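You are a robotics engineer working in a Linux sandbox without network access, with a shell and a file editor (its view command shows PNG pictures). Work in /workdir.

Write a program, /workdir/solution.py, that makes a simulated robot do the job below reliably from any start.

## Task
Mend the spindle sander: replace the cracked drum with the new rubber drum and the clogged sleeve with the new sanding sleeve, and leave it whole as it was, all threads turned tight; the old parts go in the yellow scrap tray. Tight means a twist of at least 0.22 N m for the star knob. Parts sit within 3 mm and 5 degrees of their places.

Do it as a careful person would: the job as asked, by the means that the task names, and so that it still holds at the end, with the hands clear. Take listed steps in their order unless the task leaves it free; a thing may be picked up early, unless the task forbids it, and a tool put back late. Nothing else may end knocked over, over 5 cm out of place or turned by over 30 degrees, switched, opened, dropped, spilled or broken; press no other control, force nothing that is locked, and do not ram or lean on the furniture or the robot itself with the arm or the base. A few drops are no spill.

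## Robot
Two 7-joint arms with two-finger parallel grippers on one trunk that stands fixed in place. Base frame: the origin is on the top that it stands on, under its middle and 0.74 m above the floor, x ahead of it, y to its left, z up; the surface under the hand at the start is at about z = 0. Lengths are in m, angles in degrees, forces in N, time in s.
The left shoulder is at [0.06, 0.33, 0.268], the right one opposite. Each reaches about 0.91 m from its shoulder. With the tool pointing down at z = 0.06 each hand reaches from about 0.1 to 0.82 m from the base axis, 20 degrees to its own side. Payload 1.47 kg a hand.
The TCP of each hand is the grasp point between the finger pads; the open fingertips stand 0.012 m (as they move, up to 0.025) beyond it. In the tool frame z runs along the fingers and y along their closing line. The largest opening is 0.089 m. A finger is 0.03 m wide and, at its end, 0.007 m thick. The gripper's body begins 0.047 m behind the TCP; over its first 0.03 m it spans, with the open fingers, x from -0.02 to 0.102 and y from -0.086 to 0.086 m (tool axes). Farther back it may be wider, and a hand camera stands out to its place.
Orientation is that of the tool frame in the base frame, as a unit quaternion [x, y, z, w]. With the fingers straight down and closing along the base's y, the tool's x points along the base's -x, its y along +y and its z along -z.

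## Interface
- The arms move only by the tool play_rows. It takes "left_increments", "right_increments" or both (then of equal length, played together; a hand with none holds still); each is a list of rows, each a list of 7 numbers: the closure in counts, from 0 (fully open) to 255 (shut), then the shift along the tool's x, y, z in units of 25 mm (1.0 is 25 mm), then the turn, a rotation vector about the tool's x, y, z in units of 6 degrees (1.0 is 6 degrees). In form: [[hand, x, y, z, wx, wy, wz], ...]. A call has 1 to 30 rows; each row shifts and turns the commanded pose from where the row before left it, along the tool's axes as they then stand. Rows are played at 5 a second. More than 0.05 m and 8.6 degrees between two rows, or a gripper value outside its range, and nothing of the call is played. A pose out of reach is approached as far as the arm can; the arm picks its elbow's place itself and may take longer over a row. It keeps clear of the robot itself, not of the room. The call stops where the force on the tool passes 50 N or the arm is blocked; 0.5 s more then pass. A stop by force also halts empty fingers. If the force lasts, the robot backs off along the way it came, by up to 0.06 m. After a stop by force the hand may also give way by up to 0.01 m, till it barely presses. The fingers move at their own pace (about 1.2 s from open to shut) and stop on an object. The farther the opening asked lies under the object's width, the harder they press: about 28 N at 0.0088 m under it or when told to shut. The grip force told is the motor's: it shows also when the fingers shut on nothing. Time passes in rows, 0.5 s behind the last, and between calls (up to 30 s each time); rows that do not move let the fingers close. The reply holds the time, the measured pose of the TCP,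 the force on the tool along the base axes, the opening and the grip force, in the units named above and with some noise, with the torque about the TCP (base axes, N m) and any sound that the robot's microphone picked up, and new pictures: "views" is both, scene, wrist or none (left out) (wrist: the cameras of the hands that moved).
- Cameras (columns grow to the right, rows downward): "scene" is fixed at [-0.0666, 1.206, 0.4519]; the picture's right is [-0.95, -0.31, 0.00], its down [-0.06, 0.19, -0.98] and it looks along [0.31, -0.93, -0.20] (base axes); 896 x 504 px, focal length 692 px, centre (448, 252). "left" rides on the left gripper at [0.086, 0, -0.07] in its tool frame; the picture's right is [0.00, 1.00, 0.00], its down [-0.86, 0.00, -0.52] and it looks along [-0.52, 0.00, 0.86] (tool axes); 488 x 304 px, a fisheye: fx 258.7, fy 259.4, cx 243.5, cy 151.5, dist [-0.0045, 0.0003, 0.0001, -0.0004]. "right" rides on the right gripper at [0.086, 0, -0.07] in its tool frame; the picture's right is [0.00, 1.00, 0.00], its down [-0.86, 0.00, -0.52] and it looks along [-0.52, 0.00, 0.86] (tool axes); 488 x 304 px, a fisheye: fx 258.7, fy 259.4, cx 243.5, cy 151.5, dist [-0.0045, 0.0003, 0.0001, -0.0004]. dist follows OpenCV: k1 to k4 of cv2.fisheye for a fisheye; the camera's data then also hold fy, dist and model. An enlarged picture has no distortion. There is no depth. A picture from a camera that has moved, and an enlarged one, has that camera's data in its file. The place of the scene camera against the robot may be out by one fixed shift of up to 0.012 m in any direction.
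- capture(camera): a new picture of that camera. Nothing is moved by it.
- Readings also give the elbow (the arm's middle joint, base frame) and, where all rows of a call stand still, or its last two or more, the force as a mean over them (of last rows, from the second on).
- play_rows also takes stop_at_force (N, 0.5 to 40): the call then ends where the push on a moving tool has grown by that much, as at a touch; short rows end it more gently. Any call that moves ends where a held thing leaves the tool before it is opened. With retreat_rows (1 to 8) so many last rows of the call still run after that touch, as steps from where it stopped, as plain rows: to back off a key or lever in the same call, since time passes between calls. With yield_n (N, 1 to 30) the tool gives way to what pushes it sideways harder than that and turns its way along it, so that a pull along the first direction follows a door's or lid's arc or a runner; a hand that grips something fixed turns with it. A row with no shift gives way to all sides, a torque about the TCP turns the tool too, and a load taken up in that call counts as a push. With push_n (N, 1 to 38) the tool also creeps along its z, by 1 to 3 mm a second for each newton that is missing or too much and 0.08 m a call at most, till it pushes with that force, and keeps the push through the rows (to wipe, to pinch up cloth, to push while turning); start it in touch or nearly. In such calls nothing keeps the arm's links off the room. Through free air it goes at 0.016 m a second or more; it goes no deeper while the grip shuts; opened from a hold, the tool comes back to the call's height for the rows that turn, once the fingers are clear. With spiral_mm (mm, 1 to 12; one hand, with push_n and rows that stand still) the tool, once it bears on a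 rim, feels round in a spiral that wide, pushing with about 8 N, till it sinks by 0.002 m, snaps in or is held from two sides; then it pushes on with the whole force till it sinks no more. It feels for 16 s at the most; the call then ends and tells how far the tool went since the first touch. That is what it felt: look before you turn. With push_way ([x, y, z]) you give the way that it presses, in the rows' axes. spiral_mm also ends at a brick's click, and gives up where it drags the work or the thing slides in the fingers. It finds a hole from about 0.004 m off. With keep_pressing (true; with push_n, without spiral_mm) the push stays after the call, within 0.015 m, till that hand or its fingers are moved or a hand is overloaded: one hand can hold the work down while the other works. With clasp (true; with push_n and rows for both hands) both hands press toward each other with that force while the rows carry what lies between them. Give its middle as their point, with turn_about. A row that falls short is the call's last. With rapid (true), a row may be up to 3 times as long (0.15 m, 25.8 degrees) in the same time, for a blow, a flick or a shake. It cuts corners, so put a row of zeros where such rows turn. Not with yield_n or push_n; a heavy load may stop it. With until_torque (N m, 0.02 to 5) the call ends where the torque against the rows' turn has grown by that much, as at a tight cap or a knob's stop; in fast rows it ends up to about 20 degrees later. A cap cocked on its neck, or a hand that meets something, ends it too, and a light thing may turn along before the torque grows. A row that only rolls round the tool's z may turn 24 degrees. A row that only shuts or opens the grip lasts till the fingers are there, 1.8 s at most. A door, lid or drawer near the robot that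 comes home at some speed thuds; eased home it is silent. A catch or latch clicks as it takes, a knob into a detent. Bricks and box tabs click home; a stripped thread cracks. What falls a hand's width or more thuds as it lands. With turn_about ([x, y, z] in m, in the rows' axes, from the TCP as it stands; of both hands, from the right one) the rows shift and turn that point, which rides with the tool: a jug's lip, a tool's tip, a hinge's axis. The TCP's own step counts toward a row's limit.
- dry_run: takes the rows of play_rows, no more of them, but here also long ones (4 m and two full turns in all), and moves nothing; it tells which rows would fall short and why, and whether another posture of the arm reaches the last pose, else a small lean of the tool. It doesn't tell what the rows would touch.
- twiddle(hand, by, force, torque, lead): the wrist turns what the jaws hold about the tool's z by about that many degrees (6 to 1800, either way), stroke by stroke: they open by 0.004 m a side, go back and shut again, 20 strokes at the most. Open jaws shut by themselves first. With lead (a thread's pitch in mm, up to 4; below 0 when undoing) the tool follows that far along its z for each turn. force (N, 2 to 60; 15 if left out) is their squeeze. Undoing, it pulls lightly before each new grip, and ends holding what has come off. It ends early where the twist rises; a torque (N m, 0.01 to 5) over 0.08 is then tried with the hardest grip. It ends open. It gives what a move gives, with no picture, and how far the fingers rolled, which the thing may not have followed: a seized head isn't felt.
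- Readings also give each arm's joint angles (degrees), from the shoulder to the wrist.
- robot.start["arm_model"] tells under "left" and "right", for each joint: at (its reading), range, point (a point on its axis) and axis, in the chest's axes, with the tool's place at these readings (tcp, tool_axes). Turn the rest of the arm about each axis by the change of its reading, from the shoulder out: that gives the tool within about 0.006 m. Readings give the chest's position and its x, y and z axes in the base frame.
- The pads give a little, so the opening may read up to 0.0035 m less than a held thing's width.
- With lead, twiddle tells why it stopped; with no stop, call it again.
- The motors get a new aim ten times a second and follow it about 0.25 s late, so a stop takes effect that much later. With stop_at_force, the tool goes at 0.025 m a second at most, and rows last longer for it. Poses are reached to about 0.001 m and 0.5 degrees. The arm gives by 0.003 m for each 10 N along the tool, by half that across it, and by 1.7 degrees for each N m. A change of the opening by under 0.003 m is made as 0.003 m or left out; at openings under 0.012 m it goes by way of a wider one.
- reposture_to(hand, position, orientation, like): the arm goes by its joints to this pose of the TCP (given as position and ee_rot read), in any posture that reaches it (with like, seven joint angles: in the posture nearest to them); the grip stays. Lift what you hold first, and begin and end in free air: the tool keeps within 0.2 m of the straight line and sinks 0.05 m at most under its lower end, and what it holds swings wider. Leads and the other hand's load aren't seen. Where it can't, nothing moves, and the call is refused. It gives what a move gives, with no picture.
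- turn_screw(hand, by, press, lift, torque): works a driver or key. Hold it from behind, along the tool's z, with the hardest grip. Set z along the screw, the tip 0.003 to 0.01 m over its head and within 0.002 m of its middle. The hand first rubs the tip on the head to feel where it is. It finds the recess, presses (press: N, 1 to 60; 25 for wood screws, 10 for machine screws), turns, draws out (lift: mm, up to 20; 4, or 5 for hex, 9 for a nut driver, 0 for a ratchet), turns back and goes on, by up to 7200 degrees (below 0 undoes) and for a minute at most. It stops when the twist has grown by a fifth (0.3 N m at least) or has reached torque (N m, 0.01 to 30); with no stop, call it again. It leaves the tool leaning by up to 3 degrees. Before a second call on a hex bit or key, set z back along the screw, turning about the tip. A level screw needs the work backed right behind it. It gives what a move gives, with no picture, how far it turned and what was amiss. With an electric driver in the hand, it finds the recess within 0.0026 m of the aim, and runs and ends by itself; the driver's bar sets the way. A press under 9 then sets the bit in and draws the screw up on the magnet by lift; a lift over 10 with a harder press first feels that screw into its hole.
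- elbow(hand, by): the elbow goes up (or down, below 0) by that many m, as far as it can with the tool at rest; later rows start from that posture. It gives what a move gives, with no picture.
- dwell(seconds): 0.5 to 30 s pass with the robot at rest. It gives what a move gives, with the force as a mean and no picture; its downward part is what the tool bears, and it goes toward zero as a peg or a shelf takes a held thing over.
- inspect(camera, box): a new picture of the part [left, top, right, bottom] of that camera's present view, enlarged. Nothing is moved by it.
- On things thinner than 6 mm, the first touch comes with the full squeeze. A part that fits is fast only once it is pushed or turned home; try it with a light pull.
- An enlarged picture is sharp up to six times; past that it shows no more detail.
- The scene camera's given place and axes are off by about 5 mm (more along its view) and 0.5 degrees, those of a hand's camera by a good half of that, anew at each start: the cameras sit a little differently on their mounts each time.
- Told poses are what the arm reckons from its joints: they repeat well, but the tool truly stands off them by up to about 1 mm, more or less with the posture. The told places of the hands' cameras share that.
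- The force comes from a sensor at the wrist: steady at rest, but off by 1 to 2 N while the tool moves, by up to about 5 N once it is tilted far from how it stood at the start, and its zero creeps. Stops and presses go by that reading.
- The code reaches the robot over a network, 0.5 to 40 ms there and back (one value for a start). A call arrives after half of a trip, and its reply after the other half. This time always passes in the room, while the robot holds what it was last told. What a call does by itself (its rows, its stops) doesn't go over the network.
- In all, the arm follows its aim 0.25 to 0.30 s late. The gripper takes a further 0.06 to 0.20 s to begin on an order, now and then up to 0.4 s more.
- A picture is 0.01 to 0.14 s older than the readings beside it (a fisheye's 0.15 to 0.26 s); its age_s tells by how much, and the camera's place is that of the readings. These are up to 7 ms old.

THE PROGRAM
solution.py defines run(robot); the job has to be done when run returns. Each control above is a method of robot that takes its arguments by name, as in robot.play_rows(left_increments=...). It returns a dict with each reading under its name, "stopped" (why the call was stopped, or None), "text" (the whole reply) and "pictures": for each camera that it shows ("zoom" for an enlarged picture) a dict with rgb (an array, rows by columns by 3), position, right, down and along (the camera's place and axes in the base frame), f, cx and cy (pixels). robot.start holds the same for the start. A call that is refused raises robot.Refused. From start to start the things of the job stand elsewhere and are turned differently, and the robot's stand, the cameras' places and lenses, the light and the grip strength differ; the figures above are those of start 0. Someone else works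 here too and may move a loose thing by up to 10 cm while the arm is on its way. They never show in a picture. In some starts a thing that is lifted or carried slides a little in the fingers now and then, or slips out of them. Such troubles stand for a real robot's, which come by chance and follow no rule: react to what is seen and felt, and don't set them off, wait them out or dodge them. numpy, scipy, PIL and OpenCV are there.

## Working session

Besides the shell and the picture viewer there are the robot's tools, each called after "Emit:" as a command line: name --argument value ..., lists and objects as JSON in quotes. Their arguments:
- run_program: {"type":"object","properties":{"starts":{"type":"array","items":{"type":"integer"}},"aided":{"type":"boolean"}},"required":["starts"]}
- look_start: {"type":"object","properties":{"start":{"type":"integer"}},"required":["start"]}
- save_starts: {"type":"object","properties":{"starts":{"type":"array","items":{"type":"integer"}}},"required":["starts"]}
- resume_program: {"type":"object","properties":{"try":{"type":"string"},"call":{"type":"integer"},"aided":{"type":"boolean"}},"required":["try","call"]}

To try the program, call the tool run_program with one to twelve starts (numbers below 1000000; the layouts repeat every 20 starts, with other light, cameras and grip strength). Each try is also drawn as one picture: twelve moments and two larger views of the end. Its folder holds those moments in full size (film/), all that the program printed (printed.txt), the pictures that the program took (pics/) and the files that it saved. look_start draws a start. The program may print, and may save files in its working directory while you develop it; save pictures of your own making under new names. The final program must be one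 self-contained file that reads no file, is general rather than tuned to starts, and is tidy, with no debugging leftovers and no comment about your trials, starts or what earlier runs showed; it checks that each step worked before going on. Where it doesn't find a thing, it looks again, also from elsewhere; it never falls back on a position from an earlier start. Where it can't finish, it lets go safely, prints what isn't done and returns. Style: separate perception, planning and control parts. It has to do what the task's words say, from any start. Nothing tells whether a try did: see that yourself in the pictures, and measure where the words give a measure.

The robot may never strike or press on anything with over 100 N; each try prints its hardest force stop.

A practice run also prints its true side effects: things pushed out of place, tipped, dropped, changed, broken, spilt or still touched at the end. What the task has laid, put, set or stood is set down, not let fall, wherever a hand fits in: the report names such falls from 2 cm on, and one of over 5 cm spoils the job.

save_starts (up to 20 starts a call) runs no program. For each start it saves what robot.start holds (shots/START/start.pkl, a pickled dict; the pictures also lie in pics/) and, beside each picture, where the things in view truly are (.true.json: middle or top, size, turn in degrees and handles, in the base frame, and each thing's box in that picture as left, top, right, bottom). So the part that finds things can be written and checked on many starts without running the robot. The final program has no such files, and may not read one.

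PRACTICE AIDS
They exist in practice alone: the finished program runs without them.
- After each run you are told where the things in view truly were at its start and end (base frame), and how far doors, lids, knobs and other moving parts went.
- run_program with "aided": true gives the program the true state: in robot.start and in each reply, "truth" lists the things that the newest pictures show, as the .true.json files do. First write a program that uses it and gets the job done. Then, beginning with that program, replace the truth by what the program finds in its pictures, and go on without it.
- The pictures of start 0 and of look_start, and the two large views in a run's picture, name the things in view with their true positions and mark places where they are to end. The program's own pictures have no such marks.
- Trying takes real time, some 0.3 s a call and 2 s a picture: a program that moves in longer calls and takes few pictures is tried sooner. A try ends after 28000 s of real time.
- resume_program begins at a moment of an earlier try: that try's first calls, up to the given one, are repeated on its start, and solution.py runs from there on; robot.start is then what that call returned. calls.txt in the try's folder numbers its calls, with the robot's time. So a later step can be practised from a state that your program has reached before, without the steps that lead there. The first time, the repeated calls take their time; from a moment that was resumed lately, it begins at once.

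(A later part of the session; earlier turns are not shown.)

Emit:
run_program --starts '[1,2,3,4,5,7,8,9,13,14]' --aided true

```text
start 1: the program ran to its end; ended at 312 s after 170 calls; force stops 0; side effects: none; picture: runs/013_start1/film.png
truly, at the start (base frame, m): new rubber drum middle [0.197, 0.162, 0.03], turned 147.0 degrees; new sanding sleeve middle [0.341, 0.257, 0.03], turned -122.0 degrees; clamp washer middle [0.265, -0.07, 0.17], turned -90.0 degrees; star knob middle [0.265, -0.07, 0.189], turned -90.0 degrees; clogged sleeve middle [0.265, -0.07, 0.134], turned -90.0 degrees; yellow scrap tray top [0.27, -0.325, 0.004], turned -90.0 degrees; spindle sander middle [0.27, -0.07, 0.093], turned -90.0 degrees; leaflet middle [0.596, -0.217, 0.133], turned -91.0 degrees
truly, at the end (base frame, m): new rubber drum middle [0.265, -0.07, 0.134], turned 85.0 degrees; new sanding sleeve middle [0.264, -0.07, 0.134], turned 175.0 degrees; clamp washer middle [0.265, -0.07, 0.17], turned -92.0 degrees; star knob middle [0.265, -0.07, 0.196], turned 52.0 degrees; cracked drum middle [0.3, -0.285, 0.034], turned -131.0 degrees; clogged sleeve middle [0.303, -0.365, 0.034], turned -150.0 degrees; yellow scrap tray top [0.271, -0.325, 0.004], turned -90.0 degrees; spindle sander middle [0.27, -0.07, 0.093], turned -90.0 degrees; yellow scrap tray middle [0.271, -0.325, 0.018], turned -90.0 degrees; leaflet middle [0.596, -0.217, 0.133], turned -91.0 degrees
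new rubber drum off [0.    0.001] 0
new rubber drum at [ 0.265 -0.07   0.134] [ 0.2653 -0.0696  0.1611] [-0.2  0.2  1.2]
new sanding sleeve off [0.001 0.   ] 0
new sanding sleeve at [ 0.264 -0.071  0.135] [ 0.2649 -0.0711  0.1606] [ 0.5 -0.4  0.6]
clamp washer off [0. 0.] 0
clamp washer at [ 0.265 -0.07   0.17 ] [ 0.2651 -0.0697  0.1937] [0.6 0.3 1. ]
star knob off [0.    0.001] 0
star knob at [ 0.265 -0.07   0.196] [ 0.2649 -0.0699  0.2172] [-0.3  0.4  0.6]

start 2: the program ran to its end; ended at 314 s after 170 calls; force stops 0; side effects: none; picture: runs/013_start2/film.png
truly, at the start (base frame, m): new rubber drum middle [0.42, 0.014, 0.03], turned 163.0 degrees; new sanding sleeve middle [0.184, 0.211, 0.03], turned -57.0 degrees; clamp washer middle [0.265, -0.07, 0.17], turned -90.0 degrees; star knob middle [0.265, -0.07, 0.189], turned -90.0 degrees; clogged sleeve middle [0.265, -0.07, 0.134], turned -90.0 degrees; yellow scrap tray top [0.27, -0.325, 0.004], turned -90.0 degrees; spindle sander middle [0.27, -0.07, 0.093], turned -90.0 degrees
truly, at the end (base frame, m): new sanding sleeve middle [0.265, -0.069, 0.134], turned -78.0 degrees; clamp washer middle [0.265, -0.07, 0.17], turned -90.0 degrees; star knob middle [0.265, -0.07, 0.196], turned 52.0 degrees; cracked drum middle [0.301, -0.286, 0.034], turned -130.0 degrees; clogged sleeve middle [0.301, -0.366, 0.034], turned -150.0 degrees; yellow scrap tray top [0.27, -0.325, 0.004], turned -90.0 degrees; spindle sander middle [0.27, -0.07, 0.093], turned -90.0 degrees; yellow scrap tray middle [0.27, -0.325, 0.018], turned -90.0 degrees; leaflet middle [0.53, -0.366, 0.133], turned -88.0 degrees
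new rubber drum off [ 0.    -0.001] 0
new rubber drum at [ 0.265 -0.07   0.134] [ 0.265  -0.0701  0.1608] [-0.3  0.5  0.8]
new sanding sleeve off [0. 0.] 0
new sanding sleeve at [ 0.265 -0.069  0.135] [ 0.2652 -0.0698  0.1598] [-0.1  0.1  0.4]
clamp washer off [-0.001  0.   ] 0
clamp washer at [ 0.266 -0.07   0.189] [ 0.2648 -0.0702  0.2126] [-0.3 -0.1 -0.2]
star knob off [-0.001  0.   ] 1
star knob at [ 0.265 -0.07   0.196] [ 0.2644 -0.0701  0.2171] [-0.1 -0.3  0.3]

start 3: the program crashed; ended at 8 s after 3 calls; force stops 0; side effects: none; picture: runs/013_start3/film.png
truly, at the start (base frame, m): new rubber drum middle [0.374, 0.276, 0.03], turned 75.0 degrees; new sanding sleeve middle [0.191, 0.287, 0.03], turned -52.0 degrees; clamp washer middle [0.215, 0.08, 0.17], turned -90.0 degrees; star knob middle [0.215, 0.08, 0.189], turned -90.0 degrees; clogged sleeve middle [0.215, 0.08, 0.134], turned -90.0 degrees; yellow scrap tray top [0.22, -0.175, 0.004], turned -90.0 degrees; spindle sander middle [0.22, 0.08, 0.093], turned -90.0 degrees
truly, at the end (base frame, m): new rubber drum middle [0.374, 0.276, 0.03], turned 75.0 degrees; new sanding sleeve middle [0.191, 0.287, 0.03], turned -52.0 degrees; clamp washer middle [0.215, 0.08, 0.17], turned -90.0 degrees; star knob middle [0.215, 0.08, 0.189], turned -90.0 degrees; clogged sleeve middle [0.215, 0.08, 0.134], turned -90.0 degrees; yellow scrap tray top [0.22, -0.175, 0.004], turned -90.0 degrees; leaflet middle [0.461, -0.233, 0.133], turned -99.0 degrees; spindle sander middle [0.22, 0.08, 0.093], turned -90.0 degrees
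Traceback (most recent call last):
  File "solution.py", line 233, in run
    try: _run(spy)
         ~~~~^^^^^
  File "solution.py", line 99, in run
    p = np.array([0.36, -0.08, 0.44]); R.reposture(p, downward(180)); R.go(p, still=2); snap(R, 'survey')
                                                                      ~~~~^^^^^^^^^^^^
  File "solution.py", line 56, in go
    return self.follow([(np.asarray(pos, float), self.aim[1] if rot is None else rot)], **opt)
           ~~~~~~~~~~~^^^^^^^^^^^^^^^^^^^^^^^^^^^^^^^^^^^^^^^^^^^^^^^^^^^^^^^^^^^^^^^^^^^^^^^^
  File "solution.py", line 54, in follow
    return self.play(rows, **opt)
           ~~~~~~~~~^^^^^^^^^^^^^
  File "solution.py", line 47, in play
    reply = self.read(self.robot.play_rows(**{self.side + "_increments": rows[i:i + 30]}, **opt))
                      ~~~~~~~~~~~~~~~~~~~~^^^^^^^^^^^^^^^^^^^^^^^^^^^^^^^^^^^^^^^^^^^^^^^^^^^^^^
  File "solution.py", line 206, in call
    rep = f(**kw); s.n += 1; s._keep(name, kw, rep)
Refused: -0.2871621621621734 is not a number from 0 to 255

start 4: the program ran to its end; ended at 312 s after 170 calls; force stops 0; side effects: none; picture: runs/013_start4/film.png
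truly, at the start (base frame, m): new rubber drum middle [0.447, 0.276, 0.03], turned 65.0 degrees; new sanding sleeve middle [0.32, 0.392, 0.03], turned 124.0 degrees; clamp washer middle [0.265, 0.13, 0.17], turned -90.0 degrees; star knob middle [0.265, 0.13, 0.189], turned -90.0 degrees; clogged sleeve middle [0.265, 0.13, 0.134], turned -90.0 degrees; yellow scrap tray top [0.27, -0.125, 0.004], turned -90.0 degrees; spindle sander middle [0.27, 0.13, 0.093], turned -90.0 degrees
truly, at the end (base frame, m): new rubber drum middle [0.265, 0.13, 0.134], turned 21.0 degrees; new sanding sleeve middle [0.265, 0.13, 0.134], turned 80.0 degrees; clamp washer middle [0.265, 0.13, 0.17], turned -79.0 degrees; star knob middle [0.265, 0.13, 0.196], turned 6.0 degrees; cracked drum middle [0.3, -0.085, 0.034], turned -111.0 degrees; clogged sleeve middle [0.301, -0.164, 0.034], turned -122.0 degrees; yellow scrap tray top [0.271, -0.124, 0.004], turned -90.0 degrees; spindle sander middle [0.27, 0.13, 0.093], turned -90.0 degrees; yellow scrap tray middle [0.271, -0.124, 0.018], turned -90.0 degrees; leaflet middle [0.604, -0.041, 0.133], turned -92.0 degrees
new rubber drum off [0.001 0.   ] 0
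new rubber drum at [0.265 0.13  0.134] [0.2651 0.1298 0.1609] [-0.2  0.3  0.5]
new sanding sleeve off [0.001 0.   ] 0
new sanding sleeve at [0.265 0.13  0.134] [0.2651 0.13   0.1607] [-0.1 -0.1  0.6]
clamp washer off [ 0.    -0.001] 0
clamp washer at [0.265 0.131 0.19 ] [0.2653 0.13   0.2127] [-0.2 -0.1 -0.2]
star knob off [ 0.    -0.001] 0
star knob at [0.265 0.13  0.196] [0.2653 0.1293 0.2172] [-0.3 -0.5  0.7]

start 5: the program ran to its end; ended at 321 s after 171 calls; force stops 0; side effects: none; picture: runs/013_start5/film.png
truly, at the start (base frame, m): new rubber drum middle [0.292, 0.209, 0.03], turned -128.0 degrees; new sanding sleeve middle [0.182, 0.276, 0.03], turned 88.0 degrees; clamp washer middle [0.265, 0.03, 0.17], turned -90.0 degrees; star knob middle [0.265, 0.03, 0.189], turned -90.0 degrees; clogged sleeve middle [0.265, 0.03, 0.134], turned -90.0 degrees; yellow scrap tray top [0.27, -0.225, 0.004], turned -90.0 degrees; leaflet middle [0.545, -0.123, 0.133], turned -101.0 degrees; spindle sander middle [0.27, 0.03, 0.093], turned -90.0 degrees; yellow scrap tray middle [0.27, -0.225, 0.018], turned -90.0 degrees
truly, at the end (base frame, m): new sanding sleeve middle [0.265, 0.03, 0.134], turned 55.0 degrees; clamp washer middle [0.266, 0.03, 0.17], turned -84.0 degrees; star knob middle [0.265, 0.03, 0.196], turned 0.0 degrees; cracked drum middle [0.3, -0.185, 0.034], turned -119.0 degrees; clogged sleeve middle [0.302, -0.266, 0.034], turned -135.0 degrees; spindle sander middle [0.27, 0.03, 0.093], turned -90.0 degrees; yellow scrap tray middle [0.271, -0.225, 0.018], turned -90.0 degrees; leaflet middle [0.545, -0.123, 0.133], turned -101.0 degrees
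new rubber drum off [0. 0.] 0
new rubber drum at [0.265 0.03  0.134] [0.2651 0.0302 0.1615] [-0.2  0.3  0.6]
new sanding sleeve off [0. 0.] 0
new sanding sleeve at [0.265 0.03  0.134] [0.265  0.0296 0.1606] [ 0.5 -0.1 -0.2]
clamp washer off [-0.001  0.   ] 0
clamp washer at [0.266 0.03  0.17 ] [0.2648 0.0301 0.1935] [-0.4 -0.3 -0.1]
star knob off [0.    0.002] 0
star knob at [0.265 0.03  0.196] [0.2651 0.0315 0.217 ] [-0.2  0.  -0.3]

start 7: the program crashed; ended at 8 s after 3 calls; force stops 0; side effects: none; picture: runs/013_start7/film.png
truly, at the start (base frame, m): new rubber drum middle [0.257, 0.127, 0.03], turned -147.0 degrees; new sanding sleeve middle [0.328, 0.238, 0.03], turned -1.0 degrees; clamp washer middle [0.265, -0.07, 0.17], turned -90.0 degrees; star knob middle [0.265, -0.07, 0.189], turned -90.0 degrees; clogged sleeve middle [0.265, -0.07, 0.134], turned -90.0 degrees; yellow scrap tray top [0.27, -0.325, 0.004], turned -90.0 degrees; spindle sander middle [0.27, -0.07, 0.093], turned -90.0 degrees; leaflet middle [0.531, -0.176, 0.133], turned -98.0 degrees
truly, at the end (base frame, m): new rubber drum middle [0.257, 0.127, 0.03], turned -147.0 degrees; new sanding sleeve middle [0.328, 0.238, 0.03], turned -1.0 degrees; clamp washer middle [0.265, -0.07, 0.17], turned -90.0 degrees; star knob middle [0.265, -0.07, 0.189], turned -90.0 degrees; clogged sleeve middle [0.265, -0.07, 0.134], turned -90.0 degrees; yellow scrap tray top [0.27, -0.325, 0.004], turned -90.0 degrees; spindle sander middle [0.27, -0.07, 0.093], turned -90.0 degrees; leaflet middle [0.531, -0.176, 0.133], turned -98.0 degrees
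Traceback (most recent call last):
  File "solution.py", line 233, in run
    try: _run(spy)
         ~~~~^^^^^
  File "solution.py", line 99, in run
    p = np.array([0.36, -0.08, 0.44]); R.reposture(p, downward(180)); R.go(p, still=2); snap(R, 'survey')
                                                                      ~~~~^^^^^^^^^^^^
  File "solution.py", line 56, in go
    return self.follow([(np.asarray(pos, float), self.aim[1] if rot is None else rot)], **opt)
           ~~~~~~~~~~~^^^^^^^^^^^^^^^^^^^^^^^^^^^^^^^^^^^^^^^^^^^^^^^^^^^^^^^^^^^^^^^^^^^^^^^^
  File "solution.py", line 54, in follow
    return self.play(rows, **opt)
           ~~~~~~~~~^^^^^^^^^^^^^
  File "solution.py", line 47, in play
    reply = self.read(self.robot.play_rows(**{self.side + "_increments": rows[i:i + 30]}, **opt))
                      ~~~~~~~~~~~~~~~~~~~~^^^^^^^^^^^^^^^^^^^^^^^^^^^^^^^^^^^^^^^^^^^^^^^^^^^^^^
  File "solution.py", line 206, in call
    rep = f(**kw); s.n += 1; s._keep(name, kw, rep)
Refused: -0.2871621621621734 is not a number from 0 to 255

start 8: the program ran to its end; ended at 318 s after 169 calls; force stops 0; side effects: none; picture: runs/013_start8/film.png
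truly, at the start (base frame, m): new rubber drum middle [0.236, 0.158, 0.03], turned -131.0 degrees; new sanding sleeve middle [0.21, 0.236, 0.03], turned -150.0 degrees; clamp washer middle [0.265, -0.07, 0.17], turned -90.0 degrees; star knob middle [0.265, -0.07, 0.189], turned -90.0 degrees; clogged sleeve middle [0.265, -0.07, 0.134], turned -90.0 degrees; yellow scrap tray top [0.27, -0.325, 0.004], turned -90.0 degrees; leaflet middle [0.504, -0.242, 0.133], turned -85.0 degrees; spindle sander middle [0.27, -0.07, 0.093], turned -90.0 degrees
truly, at the end (base frame, m): new sanding sleeve middle [0.266, -0.07, 0.134], turned 179.0 degrees; clamp washer middle [0.265, -0.07, 0.17], turned -92.0 degrees; star knob middle [0.265, -0.07, 0.196], turned 52.0 degrees; cracked drum middle [0.3, -0.284, 0.034], turned -131.0 degrees; clogged sleeve middle [0.3, -0.364, 0.034], turned -150.0 degrees; yellow scrap tray top [0.271, -0.325, 0.004], turned -90.0 degrees; spindle sander middle [0.27, -0.07, 0.093], turned -90.0 degrees; leaflet middle [0.504, -0.242, 0.133], turned -85.0 degrees; yellow scrap tray middle [0.271, -0.325, 0.018], turned -90.0 degrees
new rubber drum off [0.    0.001] 0
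new rubber drum at [ 0.265 -0.07   0.158] [ 0.2644 -0.0697  0.185 ] [ 0.   0.5 -1.1]
new sanding sleeve off [-0.001  0.   ] 0
new sanding sleeve at [ 0.266 -0.07   0.134] [ 0.2656 -0.0707  0.16  ] [ 0.   0.1 -0.3]
clamp washer off [0. 0.] 0
clamp washer at [ 0.265 -0.07   0.17 ] [ 0.2649 -0.0701  0.1936] [ 0.4 -0.3  1. ]
star knob off [0.001 0.   ] 1
star knob at [ 0.265 -0.07   0.196] [ 0.2652 -0.0707  0.2169] [ 0.4 -0.4  0.6]

start 9: the program ran to its end; ended at 320 s after 171 calls; force stops 0; side effects: none; picture: runs/013_start9/film.png
truly, at the start (base frame, m): new rubber drum middle [0.082, 0.139, 0.03], turned 166.0 degrees; new sanding sleeve middle [0.262, 0.288, 0.03], turned 128.0 degrees; clamp washer middle [0.265, 0.08, 0.17], turned -90.0 degrees; star knob middle [0.265, 0.08, 0.189], turned -90.0 degrees; clogged sleeve middle [0.265, 0.08, 0.134], turned -90.0 degrees; yellow scrap tray top [0.27, -0.175, 0.004], turned -90.0 degrees; leaflet middle [0.522, -0.082, 0.133], turned -99.0 degrees; spindle sander middle [0.27, 0.08, 0.093], turned -90.0 degrees; yellow scrap tray middle [0.27, -0.175, 0.018], turned -90.0 degrees
truly, at the end (base frame, m): new rubber drum middle [0.265, 0.08, 0.134], turned -46.0 degrees; new sanding sleeve middle [0.265, 0.081, 0.134], turned 79.0 degrees; clamp washer middle [0.265, 0.08, 0.17], turned -89.0 degrees; star knob middle [0.265, 0.08, 0.196], turned 3.0 degrees; cracked drum middle [0.3, -0.136, 0.034], turned -114.0 degrees; clogged sleeve middle [0.3, -0.215, 0.034], turned -127.0 degrees; yellow scrap tray top [0.271, -0.174, 0.004], turned -90.0 degrees; spindle sander middle [0.27, 0.08, 0.093], turned -90.0 degrees; leaflet middle [0.522, -0.082, 0.133], turned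 -99.0 degrees; yellow scrap tray middle [0.271, -0.174, 0.018], turned -90.0 degrees
new rubber drum off [ 0.    -0.001] 0
new rubber drum at [0.265 0.08  0.134] [0.2654 0.0795 0.1612] [-0.1  0.7  0.4]
new sanding sleeve off [ 0.    -0.001] 0
new sanding sleeve at [0.265 0.081 0.134] [0.2654 0.0804 0.1608] [ 0.2  0.3 -0.3]
clamp washer off [-0.001  0.   ] 0
clamp washer at [0.265 0.08  0.17 ] [0.2648 0.08   0.1939] [-0.3 -0.4  0.6]
star knob off [-0.001  0.001] 0
star knob at [0.265 0.08  0.196] [0.2649 0.0812 0.2164] [0.2 0.1 0.5]

start 13: the program ran to its end; ended at 320 s after 171 calls; force stops 0; side effects: none; picture: runs/013_start13/film.png
truly, at the start (base frame, m): new rubber drum middle [0.163, 0.256, 0.03], turned 164.0 degrees; new sanding sleeve middle [0.384, 0.287, 0.03], turned -140.0 degrees; clamp washer middle [0.215, -0.02, 0.17], turned -90.0 degrees; star knob middle [0.215, -0.02, 0.189], turned -90.0 degrees; clogged sleeve middle [0.215, -0.02, 0.134], turned -90.0 degrees; yellow scrap tray top [0.22, -0.275, 0.004], turned -90.0 degrees; leaflet middle [0.501, -0.226, 0.133], turned -89.0 degrees
truly, at the end (base frame, m): new rubber drum middle [0.215, -0.02, 0.134], turned 132.0 degrees; new sanding sleeve middle [0.215, -0.02, 0.134], turned 155.0 degrees; clamp washer middle [0.215, -0.019, 0.17], turned -90.0 degrees; star knob middle [0.215, -0.02, 0.196], turned 3.0 degrees; cracked drum middle [0.25, -0.234, 0.034], turned -127.0 degrees; clogged sleeve middle [0.25, -0.316, 0.034], turned -149.0 degrees; yellow scrap tray top [0.22, -0.275, 0.004], turned -90.0 degrees; spindle sander middle [0.22, -0.02, 0.093], turned -90.0 degrees; yellow scrap tray middle [0.22, -0.275, 0.018], turned -90.0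 degrees; leaflet middle [0.501, -0.226, 0.133], turned -89.0 degrees
new rubber drum off [0.    0.001] 0
new rubber drum at [ 0.215 -0.02   0.134] [ 0.2151 -0.0197  0.1606] [-0.3  0.5  0.9]
new sanding sleeve off [0.001 0.   ] 0
new sanding sleeve at [ 0.215 -0.02   0.134] [ 0.2148 -0.0204  0.1609] [-0.3  0.3  1.1]
clamp washer off [0. 0.] 0
clamp washer at [ 0.215 -0.019  0.17 ] [ 0.2154 -0.0194  0.1935] [-0.2  0.   0.5]
star knob off [0.001 0.001] 0
star knob at [ 0.215 -0.02   0.196] [ 0.2152 -0.0199  0.2168] [0.  0.7 0.3]

start 14: the program crashed; ended at 239 s after 124 calls; force stops 0; side effects: none; picture: runs/013_start14/film.png
truly, at the start (base frame, m): new rubber drum middle [0.199, 0.302, 0.03], turned 83.0 degrees; new sanding sleeve middle [0.3, 0.279, 0.03], turned -62.0 degrees; clamp washer middle [0.165, 0.08, 0.17], turned -90.0 degrees; star knob middle [0.165, 0.08, 0.189], turned -90.0 degrees; clogged sleeve middle [0.165, 0.08, 0.134], turned -90.0 degrees; yellow scrap tray top [0.17, -0.175, 0.004], turned -90.0 degrees; leaflet middle [0.449, -0.121, 0.133], turned -82.0 degrees; yellow scrap tray middle [0.17, -0.175, 0.018], turned -90.0 degrees; oil can middle [0.53, 0.52, 0.093], turned -70.0 degrees
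truly, at the end (base frame, m): new rubber drum middle [0.185, 0.26, 0.03], turned 86.0 degrees; new sanding sleeve middle [0.3, 0.279, 0.03], turned -62.0 degrees; clamp washer middle [0.225, 0.16, 0.106], turned -112.0 degrees; star knob middle [0.225, 0.0, 0.113], turned -112.0 degrees; cracked drum middle [0.2, -0.135, 0.034], turned -111.0 degrees; clogged sleeve middle [0.2, -0.215, 0.034], turned -126.0 degrees; yellow scrap tray top [0.17, -0.175, 0.004], turned -90.0 degrees; spindle sander middle [0.17, 0.08, 0.093], turned -90.0 degrees; long side board middle [0.135, -0.756, 0.031], turned 0.0 degrees
LOST new rubber drum
Traceback (most recent call last):
  File "solution.py", line 233, in run
    try: _run(spy)
         ~~~~^^^^^
  File "solution.py", line 164, in run
    h.must(at(xy, 0.057), step=0.015); h.grip(w - (0.0055 if 'sleeve' in name else 0.008)); h.must(at(xy, 0.08), step=0.01, still=2); held(h, name, w)
                                                                                                                                      ~~~~^^^^^^^^^^^^
  File "solution.py", line 120, in held
    if abs(h.opening - w) > 0.005: print('LOST', name); snap(h, 'lost'); h.go(at(h.aim[0], 0.33)); snap(h, 'lost'); robot.capture(camera='scene'); raise Trouble('lost ' + name)
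                                                                                                                                                   ^^^^^^^^^^^^^^^^^^^^^^^^^^^^^
<run_path>.Trouble: lost new rubber drum
```

```bash
cd /workdir; ls; ls runs; ls src; cat src/base1.py
```

```text
__pycache__
lib0.py
mont.py
pics
runs
shots
solution.py
src
start0
tbl.py
002_start6
003_start6
004_start6
005_start6
006_start6
007_start6
008_start0
009_start0
010_start0
011_start10
012_start10
013_start1
013_start13
013_start14
013_start2
013_start3
013_start4
013_start5
013_start7
013_start8
013_start9
aided1.py
aided2.py
base1.py
dev.py
exp.py
import numpy as np
import cv2
from scipy.spatial.transform import Rotation

UP = np.array([0.0, 0.0, 1.0])
BASES = {"left": np.array([0.06, 0.33]), "right": np.array([0.06, -0.33])}
MAX_OPENING = 0.0888
def wrap(a, period=360.0): return (a + period / 2) % period - period / 2
def spin(yaw): return Rotation.from_euler("z", yaw, degrees=True)
def downward(yaw, lean=0.0): return spin(yaw) * Rotation.from_euler("y", 180.0 + lean, degrees=True)
def heading(rot):
    y = rot.apply([0, 1, 0]); return np.degrees(np.arctan2(-y[0], y[1]))
def at(xy, z): return np.array([xy[0], xy[1], z], float)
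class Trouble(Exception): pass

class Hand:
    def __init__(self, robot, side):
        self.robot, self.side = robot, side
        self.read(robot.start); self.sync(); self.closure = 255 * (1 - self.opening / MAX_OPENING)
    def read(self, reply):
        self.reply = reply
        self.pos = np.array(reply[self.side + "_position"]); self.rot = Rotation.from_quat(reply[self.side + "_ee_rot"])
        self.force = np.array(reply.get(self.side + "_mean force", reply[self.side + "_contact_force"]))
        self.opening = reply[self.side + "_opening"]; self.squeeze = reply[self.side + "_grasp_force"]
        return reply
    def sync(self): self.aim = (self.pos.copy(), self.rot)
    def bearing(self, pos):
        d = np.asarray(pos)[:2] - BASES[self.side]; return np.degrees(np.arctan2(d[1], d[0]))
    def twist(self, pos, yaw): return wrap(yaw - self.bearing(pos) - 180.0)
    def rows(self, poses, step, turn):
        rows, (p0, r0) = [], self.aim
        for p1, r1 in poses:
            swing = (self.twist(p1, heading(r1)) - self.twist(p0, heading(r0)) + wrap(self.bearing(p1) - self.bearing(p0)))
            rest = (r0.inv() * spin(-swing) * r1).as_rotvec()
            n = int(np.ceil(max(np.linalg.norm(p1 - p0) / step, (abs(swing) + np.degrees(np.linalg.norm(rest))) / turn, 1e-6)))
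            before = r0
            for k in range(1, n + 1):
                after = spin(swing * k / n) * r0 * Rotation.from_rotvec(rest * k / n)
                rows.append([self.closure, *before.inv().apply((p1 - p0) / n) / 0.025, *(before.inv() * after).as_rotvec(degrees=True) / 6])
                before = after
            p0, r0 = p1, r1
        return [[float(v) for v in r] for r in rows]
    def can(self, poses):
        return "every row is in reach" in self.robot.dry_run(**{self.side + "_increments": self.rows(poses, 0.2, 60)})
    def play(self, rows, **opt):
        for i in range(0, len(rows), 30):
            reply = self.read(self.robot.play_rows(**{self.side + "_increments": rows[i:i + 30]}, **opt))
            if reply["stopped"] or any("out of reach" in k for k in reply):
                self.sync(); return False
        return True
    def follow(self, poses, step=0.03, still=0, **opt):
        rows = self.rows(poses, step, 8.0) + [[float(self.closure)] + [0.0] * 6] * still
        self.aim = poses[-1]
        return self.play(rows, **opt)
    def go(self, pos, rot=None, **opt):
        return self.follow([(np.asarray(pos, float), self.aim[1] if rot is None else rot)], **opt)
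    def must(self, pos, rot=None, **opt):
        if not self.go(pos, rot, **opt): raise Trouble("blocked")
    def grip(self, width):
        self.closure = float(np.clip(255 * (1 - width / MAX_OPENING), 0, 255))
        self.play([[self.closure] + [0.0] * 6])
    def reposture(self, pos, rot):
        sign = 1.0 if self.side == "right" else -1.0
        like = [sign * self.bearing(pos), -15.0, 0.0, 110.0, 0.0, 85.0, -sign * self.twist(pos, heading(rot))]
        self.read(self.robot.reposture_to(hand=self.side, position=[float(v) for v in pos], orientation=[float(v) for v in rot.as_quat()], like=[float(v) for v in like]))
        self.aim = (np.asarray(pos, float), rot)
    def natural(self, pos): return self.bearing(pos) + 180.0

def project(pic, P):
    d = np.array(P) - pic['position']; x, y, z = d @ pic['right'], d @ pic['down'], d @ pic['along']
    r = np.hypot(x, y); s = np.arctan2(r, z) / max(r, 1e-9)
    return np.array([pic['cx'] + pic['f'] * x * s, pic['cy'] + pic['fy'] * y * s])
```

```bash
cd /workdir; cat src/aided2.py | sed -n '1,400p'; cat src/dev.py
```

```text
import numpy as np
import cv2
from scipy.spatial.transform import Rotation

UP = np.array([0.0, 0.0, 1.0])
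BASES = {"left": np.array([0.06, 0.33]), "right": np.array([0.06, -0.33])}
MAX_OPENING = 0.0888
def wrap(a, period=360.0): return (a + period / 2) % period - period / 2
def spin(yaw): return Rotation.from_euler("z", yaw, degrees=True)
def downward(yaw, lean=0.0): return spin(yaw) * Rotation.from_euler("y", 180.0 + lean, degrees=True)
def heading(rot):
    y = rot.apply([0, 1, 0]); return np.degrees(np.arctan2(-y[0], y[1]))
def at(xy, z): return np.array([xy[0], xy[1], z], float)
class Trouble(Exception): pass

class Hand:
    def __init__(self, robot, side):
        self.robot, self.side = robot, side
        self.read(robot.start); self.sync(); self.closure = 255 * (1 - self.opening / MAX_OPENING)
    def read(self, reply):
        self.reply = reply
        self.pos = np.array(reply[self.side + "_position"]); self.rot = Rotation.from_quat(reply[self.side + "_ee_rot"])
        self.force = np.array(reply.get(self.side + "_mean force", reply[self.side + "_contact_force"]))
        self.opening = reply[self.side + "_opening"]; self.squeeze = reply[self.side + "_grasp_force"]
        return reply
    def sync(self): self.aim = (self.pos.copy(), self.rot)
    def bearing(self, pos):
        d = np.asarray(pos)[:2] - BASES[self.side]; return np.degrees(np.arctan2(d[1], d[0]))
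    def twist(self, pos, yaw): return wrap(yaw - self.bearing(pos) - 180.0)
    def rows(self, poses, step, turn):
        rows, (p0, r0) = [], self.aim
        for p1, r1 in poses:
            swing = (self.twist(p1, heading(r1)) - self.twist(p0, heading(r0)) + wrap(self.bearing(p1) - self.bearing(p0)))
            rest = (r0.inv() * spin(-swing) * r1).as_rotvec()
            n = int(np.ceil(max(np.linalg.norm(p1 - p0) / step, (abs(swing) + np.degrees(np.linalg.norm(rest))) / turn, 1e-6)))
            before = r0
            for k in range(1, n + 1):
                after = spin(swing * k / n) * r0 * Rotation.from_rotvec(rest * k / n)
                rows.append([self.closure, *before.inv().apply((p1 - p0) / n) / 0.025, *(before.inv() * after).as_rotvec(degrees=True) / 6])
                before = after
            p0, r0 = p1, r1
        return [[float(v) for v in r] for r in rows]
    def can(self, poses):
        return "every row is in reach" in self.robot.dry_run(**{self.side + "_increments": self.rows(poses, 0.2, 60)})
    def play(self, rows, **opt):
        for i in range(0, len(rows), 30):
            reply = self.read(self.robot.play_rows(**{self.side + "_increments": rows[i:i + 30]}, **opt))
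            if reply["stopped"] or any("out of reach" in k for k in reply):
                self.sync(); return False
        return True
    def follow(self, poses, step=0.03, still=0, **opt):
        rows = self.rows(poses, step, 8.0) + [[float(self.closure)] + [0.0] * 6] * still
        self.aim = poses[-1]
        return self.play(rows, **opt)
    def go(self, pos, rot=None, **opt):
        return self.follow([(np.asarray(pos, float), self.aim[1] if rot is None else rot)], **opt)
    def must(self, pos, rot=None, **opt):
        if not self.go(pos, rot, **opt): raise Trouble("blocked")
    def grip(self, width):
        self.closure = float(np.clip(255 * (1 - width / MAX_OPENING), 0, 255))
        self.play([[self.closure] + [0.0] * 6])
    def reposture(self, pos, rot):
        sign = 1.0 if self.side == "right" else -1.0
        like = [sign * self.bearing(pos), -15.0, 0.0, 110.0, 0.0, 85.0, -sign * self.twist(pos, heading(rot))]
        self.read(self.robot.reposture_to(hand=self.side, position=[float(v) for v in pos], orientation=[float(v) for v in rot.as_quat()], like=[float(v) for v in like]))
        self.aim = (np.asarray(pos, float), rot)
    def natural(self, pos): return self.bearing(pos) + 180.0

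def project(pic, P):
    d = np.array(P) - pic['position']; x, y, z = d @ pic['right'], d @ pic['down'], d @ pic['along']
    r = np.hypot(x, y); s = np.arctan2(r, z) / max(r, 1e-9)
    return np.array([pic['cx'] + pic['f'] * x * s, pic['cy'] + pic['fy'] * y * s])

def run(robot):
    H = {s: Hand(robot, s) for s in ("left", "right")}
    L, R = H["left"], H["right"]
    intr = {s: robot.start['pictures'][s] for s in H}
    def T(name): return np.array(robot.truth[name]['centre'])
    def snap(h, tag):
        robot.tag = tag; return robot.capture(camera=h.side)['pictures'][h.side]
    def zoom(h, tag, pts, margin=0.03):
        robot.tag = tag
        M = h.rot.as_matrix(); pic = dict(intr[h.side], position=h.pos + M @ [0.086, 0, -0.07], right=M @ [0, 1, 0], down=M @ [-0.857, 0, -0.515], along=M @ [-0.515, 0, 0.857])
        u = np.array([project(pic, np.array(p) + margin * np.array(d)) for p in pts for d in ([1, 0, 0], [-1, 0, 0], [0, 1, 0], [0, -1, 0])])
        lo, hi = u.min(0), u.max(0); c = (lo + hi) / 2; half = max(hi - lo) / 2
        box = np.clip([c[0] - half, c[1] - half, c[0] + half, c[1] + half], 0, [488, 304, 488, 304])
        robot.inspect(camera=h.side, box=[int(v) for v in box])
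    def park(h):
        s = 1 if h is L else -1
        p = at(BASES[h.side] + 0.33 * np.array([np.cos(0.9), s * np.sin(0.9)]), 0.42)
        if np.linalg.norm(h.pos - p) < 0.01: return
        if h.pos[2] < 0.35: h.must(at(h.pos, 0.36))
        h.reposture(p, downward(h.natural(p)))
    def use(h):
        park(R if h is L else L)
        if h.pos[2] > 0.4:
            p = at(S, 0.38); h.reposture(p, downward(h.natural(p)))
    park(L)
    p = np.array([0.36, -0.08, 0.44]); R.reposture(p, downward(180)); R.go(p, still=2); snap(R, 'survey')
    park(R)
    p = np.array([0.38, 0.2, 0.44]); L.reposture(p, downward(180)); L.go(p, still=2); snap(L, 'survey')
    L.must([0.3, 0.15, 0.44], downward(60), still=2); snap(L, 'survey')
    S = T('star knob')[:2]
    def calib(h):
        n = h.natural(S)
        for z, d in ((0.33, -90), (0.33, 90), (0.25, 90), (0.25, 0), (0.25, -90)):
            h.must(at(S, z), downward(n + d), still=2); zoom(h, 'calib', [at(S, 0.1), at(S, 0.2)], 0.05)
    use(L); calib(L); use(R); calib(R)
    def choose(h, xy, z, options, lean=0):
        for yaw in options:
            r = downward(yaw, lean)
            if h.can([(at(h.aim[0], max(0.27, h.aim[0][2])), h.aim[1]), (at(xy, 0.27), r), (at(xy, z), r)]): return r
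        return None
    def travel(h, xy, rot, z, top=0.27, **opt):
        if not h.follow([(at(h.aim[0], max(top, h.aim[0][2])), h.aim[1]), (at(xy, top), rot), (at(xy, z), rot)], **opt): raise Trouble('travel')
    def touch(h, z, force=3):
        return not h.go(at(h.aim[0], z), step=0.003, stop_at_force=force)
    def held(h, name, w):
        zoom(h, 'held ' + name, [h.pos, h.pos - [0, 0, 0.05], at(S, 0.1)], 0.04)
        if abs(h.opening - w) > 0.005: print('LOST', name); snap(h, 'lost'); h.go(at(h.aim[0], 0.33)); snap(h, 'lost'); robot.capture(camera='scene'); raise Trouble('lost ' + name)
    # knob
    n = R.natural(S); yaw = n + wrap(30 - n, 60)
    R.must(at(S, 0.25), downward(yaw)); R.grip(0.06); R.must(at(S, 0.209), step=0.01)
    def cnt(w): return 255 * (1 - w / MAX_OPENING)
    def roll(c, deg): n = int(np.ceil(abs(deg) / 24)); return [[c, 0, 0, 0, 0, 0, deg / n / 6]] * n
    z = 0.209; R.closure = cnt(0.05); R.must(at(S, z), downward(yaw - 120))
    for i in range(14):
        R.play([[cnt(0.029)] + [0.0] * 6] + roll(cnt(0.029), -240)); R.closure = cnt(0.029); R.aim = (R.aim[0], downward(yaw + 120)); z += 0.00083
        if i >= 8 and R.go(at(S, z + 0.004), step=0.004, stop_at_force=4): break
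        R.closure = cnt(0.05)
        R.play([[cnt(0.05)] + [0.0] * 6] + R.rows([(at(S, z), downward(yaw + 120))], 0.01, 8) + roll(cnt(0.05), 240)); R.aim = (at(S, z), downward(yaw - 120))
    R.must(R.aim[0] + [0, 0, 0.03], step=0.005, still=2); held(R, 'knob', 0.039)
    K = S + [0.06, -0.08]; W = S + [0.06, 0.08]
    def away(xy): d = S - xy; return downward(np.degrees(np.arctan2(d[1], d[0])))
    travel(R, K, away(K), 0.15, top=0.25, still=2); held(R, 'knob', 0.039); touch(R, 0.12); R.grip(0.06)
    travel(R, S, downward(n), 0.23, top=0.23, still=2); zoom(R, 'washer on', [at(S, 0.1), at(S, 0.19)], 0.05)
    R.grip(0.05); R.must(at(S, 0.1935), step=0.01); R.grip(0); R.must(at(S, 0.23), step=0.005, still=2); held(R, 'washer', 0.028)
    travel(R, W, away(W), 0.14, top=0.23, still=2); held(R, 'washer', 0.028); touch(R, 0.12); R.grip(0.05)
    tray = T('yellow scrap tray')[:2]
    for name, w, dy in (('old sleeve', 0.044, -0.04), ('old drum', 0.038, 0.04)):
        R.grip(0.065)
        travel(R, S, downward(n), 0.23, top=0.23, still=2); zoom(R, name + ' on', [at(S, 0.1), at(S, 0.19)], 0.05)
        R.must(at(S, 0.16), step=0.01); R.grip(w - 0.008); R.must(at(S, 0.26), step=0.01, still=2); held(R, name, w)
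        xy = tray + [0.03, dy]
        r = choose(R, xy, 0.055, R.natural(xy) + np.array([0, 45, -45, 90, -90]))
        if r is None: raise Trouble('tray out of reach')
        travel(R, xy, r, 0.075, still=2); held(R, name, w); touch(R, 0.045); R.grip(0.06); R.must(at(xy, 0.2), still=2); snap(R, 'tray')
    travel(R, S, downward(n), 0.23, still=2); zoom(R, 'bare', [at(S, 0.1), at(S, 0.19)], 0.05); snap(R, 'top')
    for name, w in (('new rubber drum', 0.038), ('new sanding sleeve', 0.044)):
        xy = T(name)[:2]
        h = L
        use(h); h.grip(0.066)
        for attempt in range(3):
            xy = T(name)[:2]; d = S - xy; y0 = np.degrees(np.arctan2(d[1], d[0]))
            opts = sorted(np.arange(0, 360, 30.0), key=lambda y: abs(h.twist(xy, y)) + 200 * (abs(wrap(y - y0)) > 120))
            if np.linalg.norm(d) < 0.2: opts = [y0] + opts
            lean = 0 if np.linalg.norm(xy - BASES['left']) > 0.18 else -10 if np.linalg.norm(xy - BASES['left']) > 0.126 else -20
            if lean: opts = h.natural(xy) + np.array([0, -30, 30])
            r = choose(h, xy, 0.057, opts, lean)
            if r is None: raise Trouble('part out of reach')
            travel(h, xy, r, 0.13, still=2); snap(h, 'near ' + name); zoom(h, 'near ' + name, [at(xy, 0), at(xy, 0.06)], 0.04)
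            if np.linalg.norm(T(name)[:2] - xy) < 0.002: break
            print('MOVED', name, xy, T(name))
        h.must(at(xy, 0.057), step=0.015); h.grip(w - (0.0055 if 'sleeve' in name else 0.008)); h.must(at(xy, 0.08), step=0.01, still=2); held(h, name, w)
        travel(h, S, downward(h.natural(S), lean), 0.25, still=2); held(h, name, w)
        off = S - T(name)[:2]; print(name, 'off', off, robot.truth[name]['tilt'])
        if np.linalg.norm(off) > 0.0012: h.must(h.aim[0] + at(off, 0))
        touch(h, 0.15, 8); print(name, 'at', T(name), h.pos, h.force)
        h.grip(0.06); h.must(at(h.aim[0], 0.23), step=0.015, still=2); zoom(h, name + ' on', [at(S, 0.1), at(S, 0.19)], 0.05)
    use(R); h = R
    for name, w, z, zs in (('clamp washer', 0.028, 0.1295, 0.185), ('star knob', 0.039, 0.1335, 0.205)):
        h.grip(w + 0.022)
        for attempt in range(3):
            xy = T(name)[:2]; r = away(xy)
            if 'knob' in name: y = heading(r); r = downward(y + wrap(robot.truth[name]['yaw'] - y, 60))
            travel(h, xy, r, 0.19, top=0.23, still=2); snap(h, 'near ' + name); zoom(h, 'near ' + name, [at(xy, 0.1), at(xy, 0.12)], 0.04)
            if np.linalg.norm(T(name)[:2] - xy) < 0.002: break
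            print('MOVED', name, xy, T(name))
        h.must(at(xy, z), step=0.015); h.grip(0)
        travel(h, S, downward(n), 0.23, top=0.23, still=2); held(h, name, w)
        off = S - T(name)[:2]; print(name, 'off', off, robot.truth[name]['tilt'])
        if np.linalg.norm(off) > 0.0012: h.must(h.aim[0] + at(off, 0))
        touch(h, zs, 4); print(name, 'at', T(name), h.pos, h.force)
        if 'washer' in name:
            h.grip(0.05); h.must(at(h.aim[0], 0.23), step=0.015, still=2); zoom(h, name + ' on', [at(S, 0.1), at(S, 0.19)], 0.05)
    R.grip(0.06); R.must(at(R.aim[0], 0.25), step=0.01, still=2); zoom(R, 'knob on', [at(S, 0.1), at(S, 0.2)], 0.05)


# ---------------------------------------------------------------- development wrapper
import pickle as _pk
class _Spy:
    def __init__(s, robot):
        s._r = robot; s.start = robot.start; s.Refused = robot.Refused; s.n = 0; s.log = []; s.truth = {}; s.tag = ''
        s._shown = {}
        s._keep('start', {}, robot.start)
    def _keep(s, name, kw, rep):
        for t in rep.get('truth', []):
            if 'centre' in t: s.truth[t['name']] = t
        d = {k: v for k, v in rep.items() if k not in ('pictures', 'text')}
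        if rep.get('pictures'):
            d['pictures'] = {c: {**{k: v for k, v in p.items() if k != 'rgb'}, 'png': cv2.imencode('.png', p['rgb'])[1]} for c, p in rep['pictures'].items()}
        s.log.append((s.n, name, kw, s.tag, d, {k: dict(v) for k, v in s.truth.items()}))
    def __getattr__(s, name):
        f = getattr(s._r, name)
        def call(**kw):
            rep = f(**kw); s.n += 1; s._keep(name, kw, rep)
            side = kw.get('hand') or ('left' if 'left_increments' in kw else 'right' if 'right_increments' in kw else None)
            ex = {k: v for k, v in rep.items() if not k.startswith(('left_', 'right_', 'chest', 'text', 'pictures', 'time_s', 'stopped', 'truth', 'every row')) and 'joints allow' not in k}
            opt = {k: v for k, v in kw.items() if not k.endswith('increments') and k not in ('hand', 'position', 'orientation', 'like')}
            if name == 'dry_run':
                if ex: _log('  #%d dry %s' % (s.n, str(ex)[:150]))
            elif side:
                R = Rotation.from_quat(rep[side + '_ee_rot']).as_matrix()
                _log('  #%d %s %s %s t%.0f p%s yaw%.0f F%s M%s o%.4f g%.0f J%s %s %s' % (s.n, side[0], name[:7], opt or '', rep['time_s'], rep[side + '_position'], np.degrees(np.arctan2(-R[0, 1], R[1, 1])), rep[side + '_contact_force'], rep[side + '_moment'], rep[side + '_opening'], rep[side + '_grasp_force'], [int(j) for j in rep[side + '_joint angles']], (rep['stopped'] or '')[:110], ex or ''))
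                for t in rep.get('truth', []):
                    if 'centre' not in t: continue
                    key = (tuple(t['centre']), t['tilt'])
                    if t['name'] in s._shown and s._shown[t['name']] != key:
                        _log('        T %s %s yaw %s tilt %s  in tool %s' % (t['name'], t['centre'], t['yaw'], t['tilt'], np.round(1000 * R.T @ (np.array(t['centre']) - rep[side + '_position']), 1)))
                    s._shown[t['name']] = key
            else:
                _log('  #%d %s %s %s' % (s.n, name, s.tag, opt))
            return rep
        return call
_lines = []
def _log(t): _lines.append(t)
_print = print
def print(*a):
    t = ' '.join(str(x) for x in a); _lines.append(t); _print(t)
_run = run
def run(robot):
    spy = _Spy(robot)
    try: _run(spy)
    finally:
        open('log.txt', 'w').write('\n'.join(_lines) + '\n')
        _pk.dump(spy.log, open('log.pkl', 'wb'))
```

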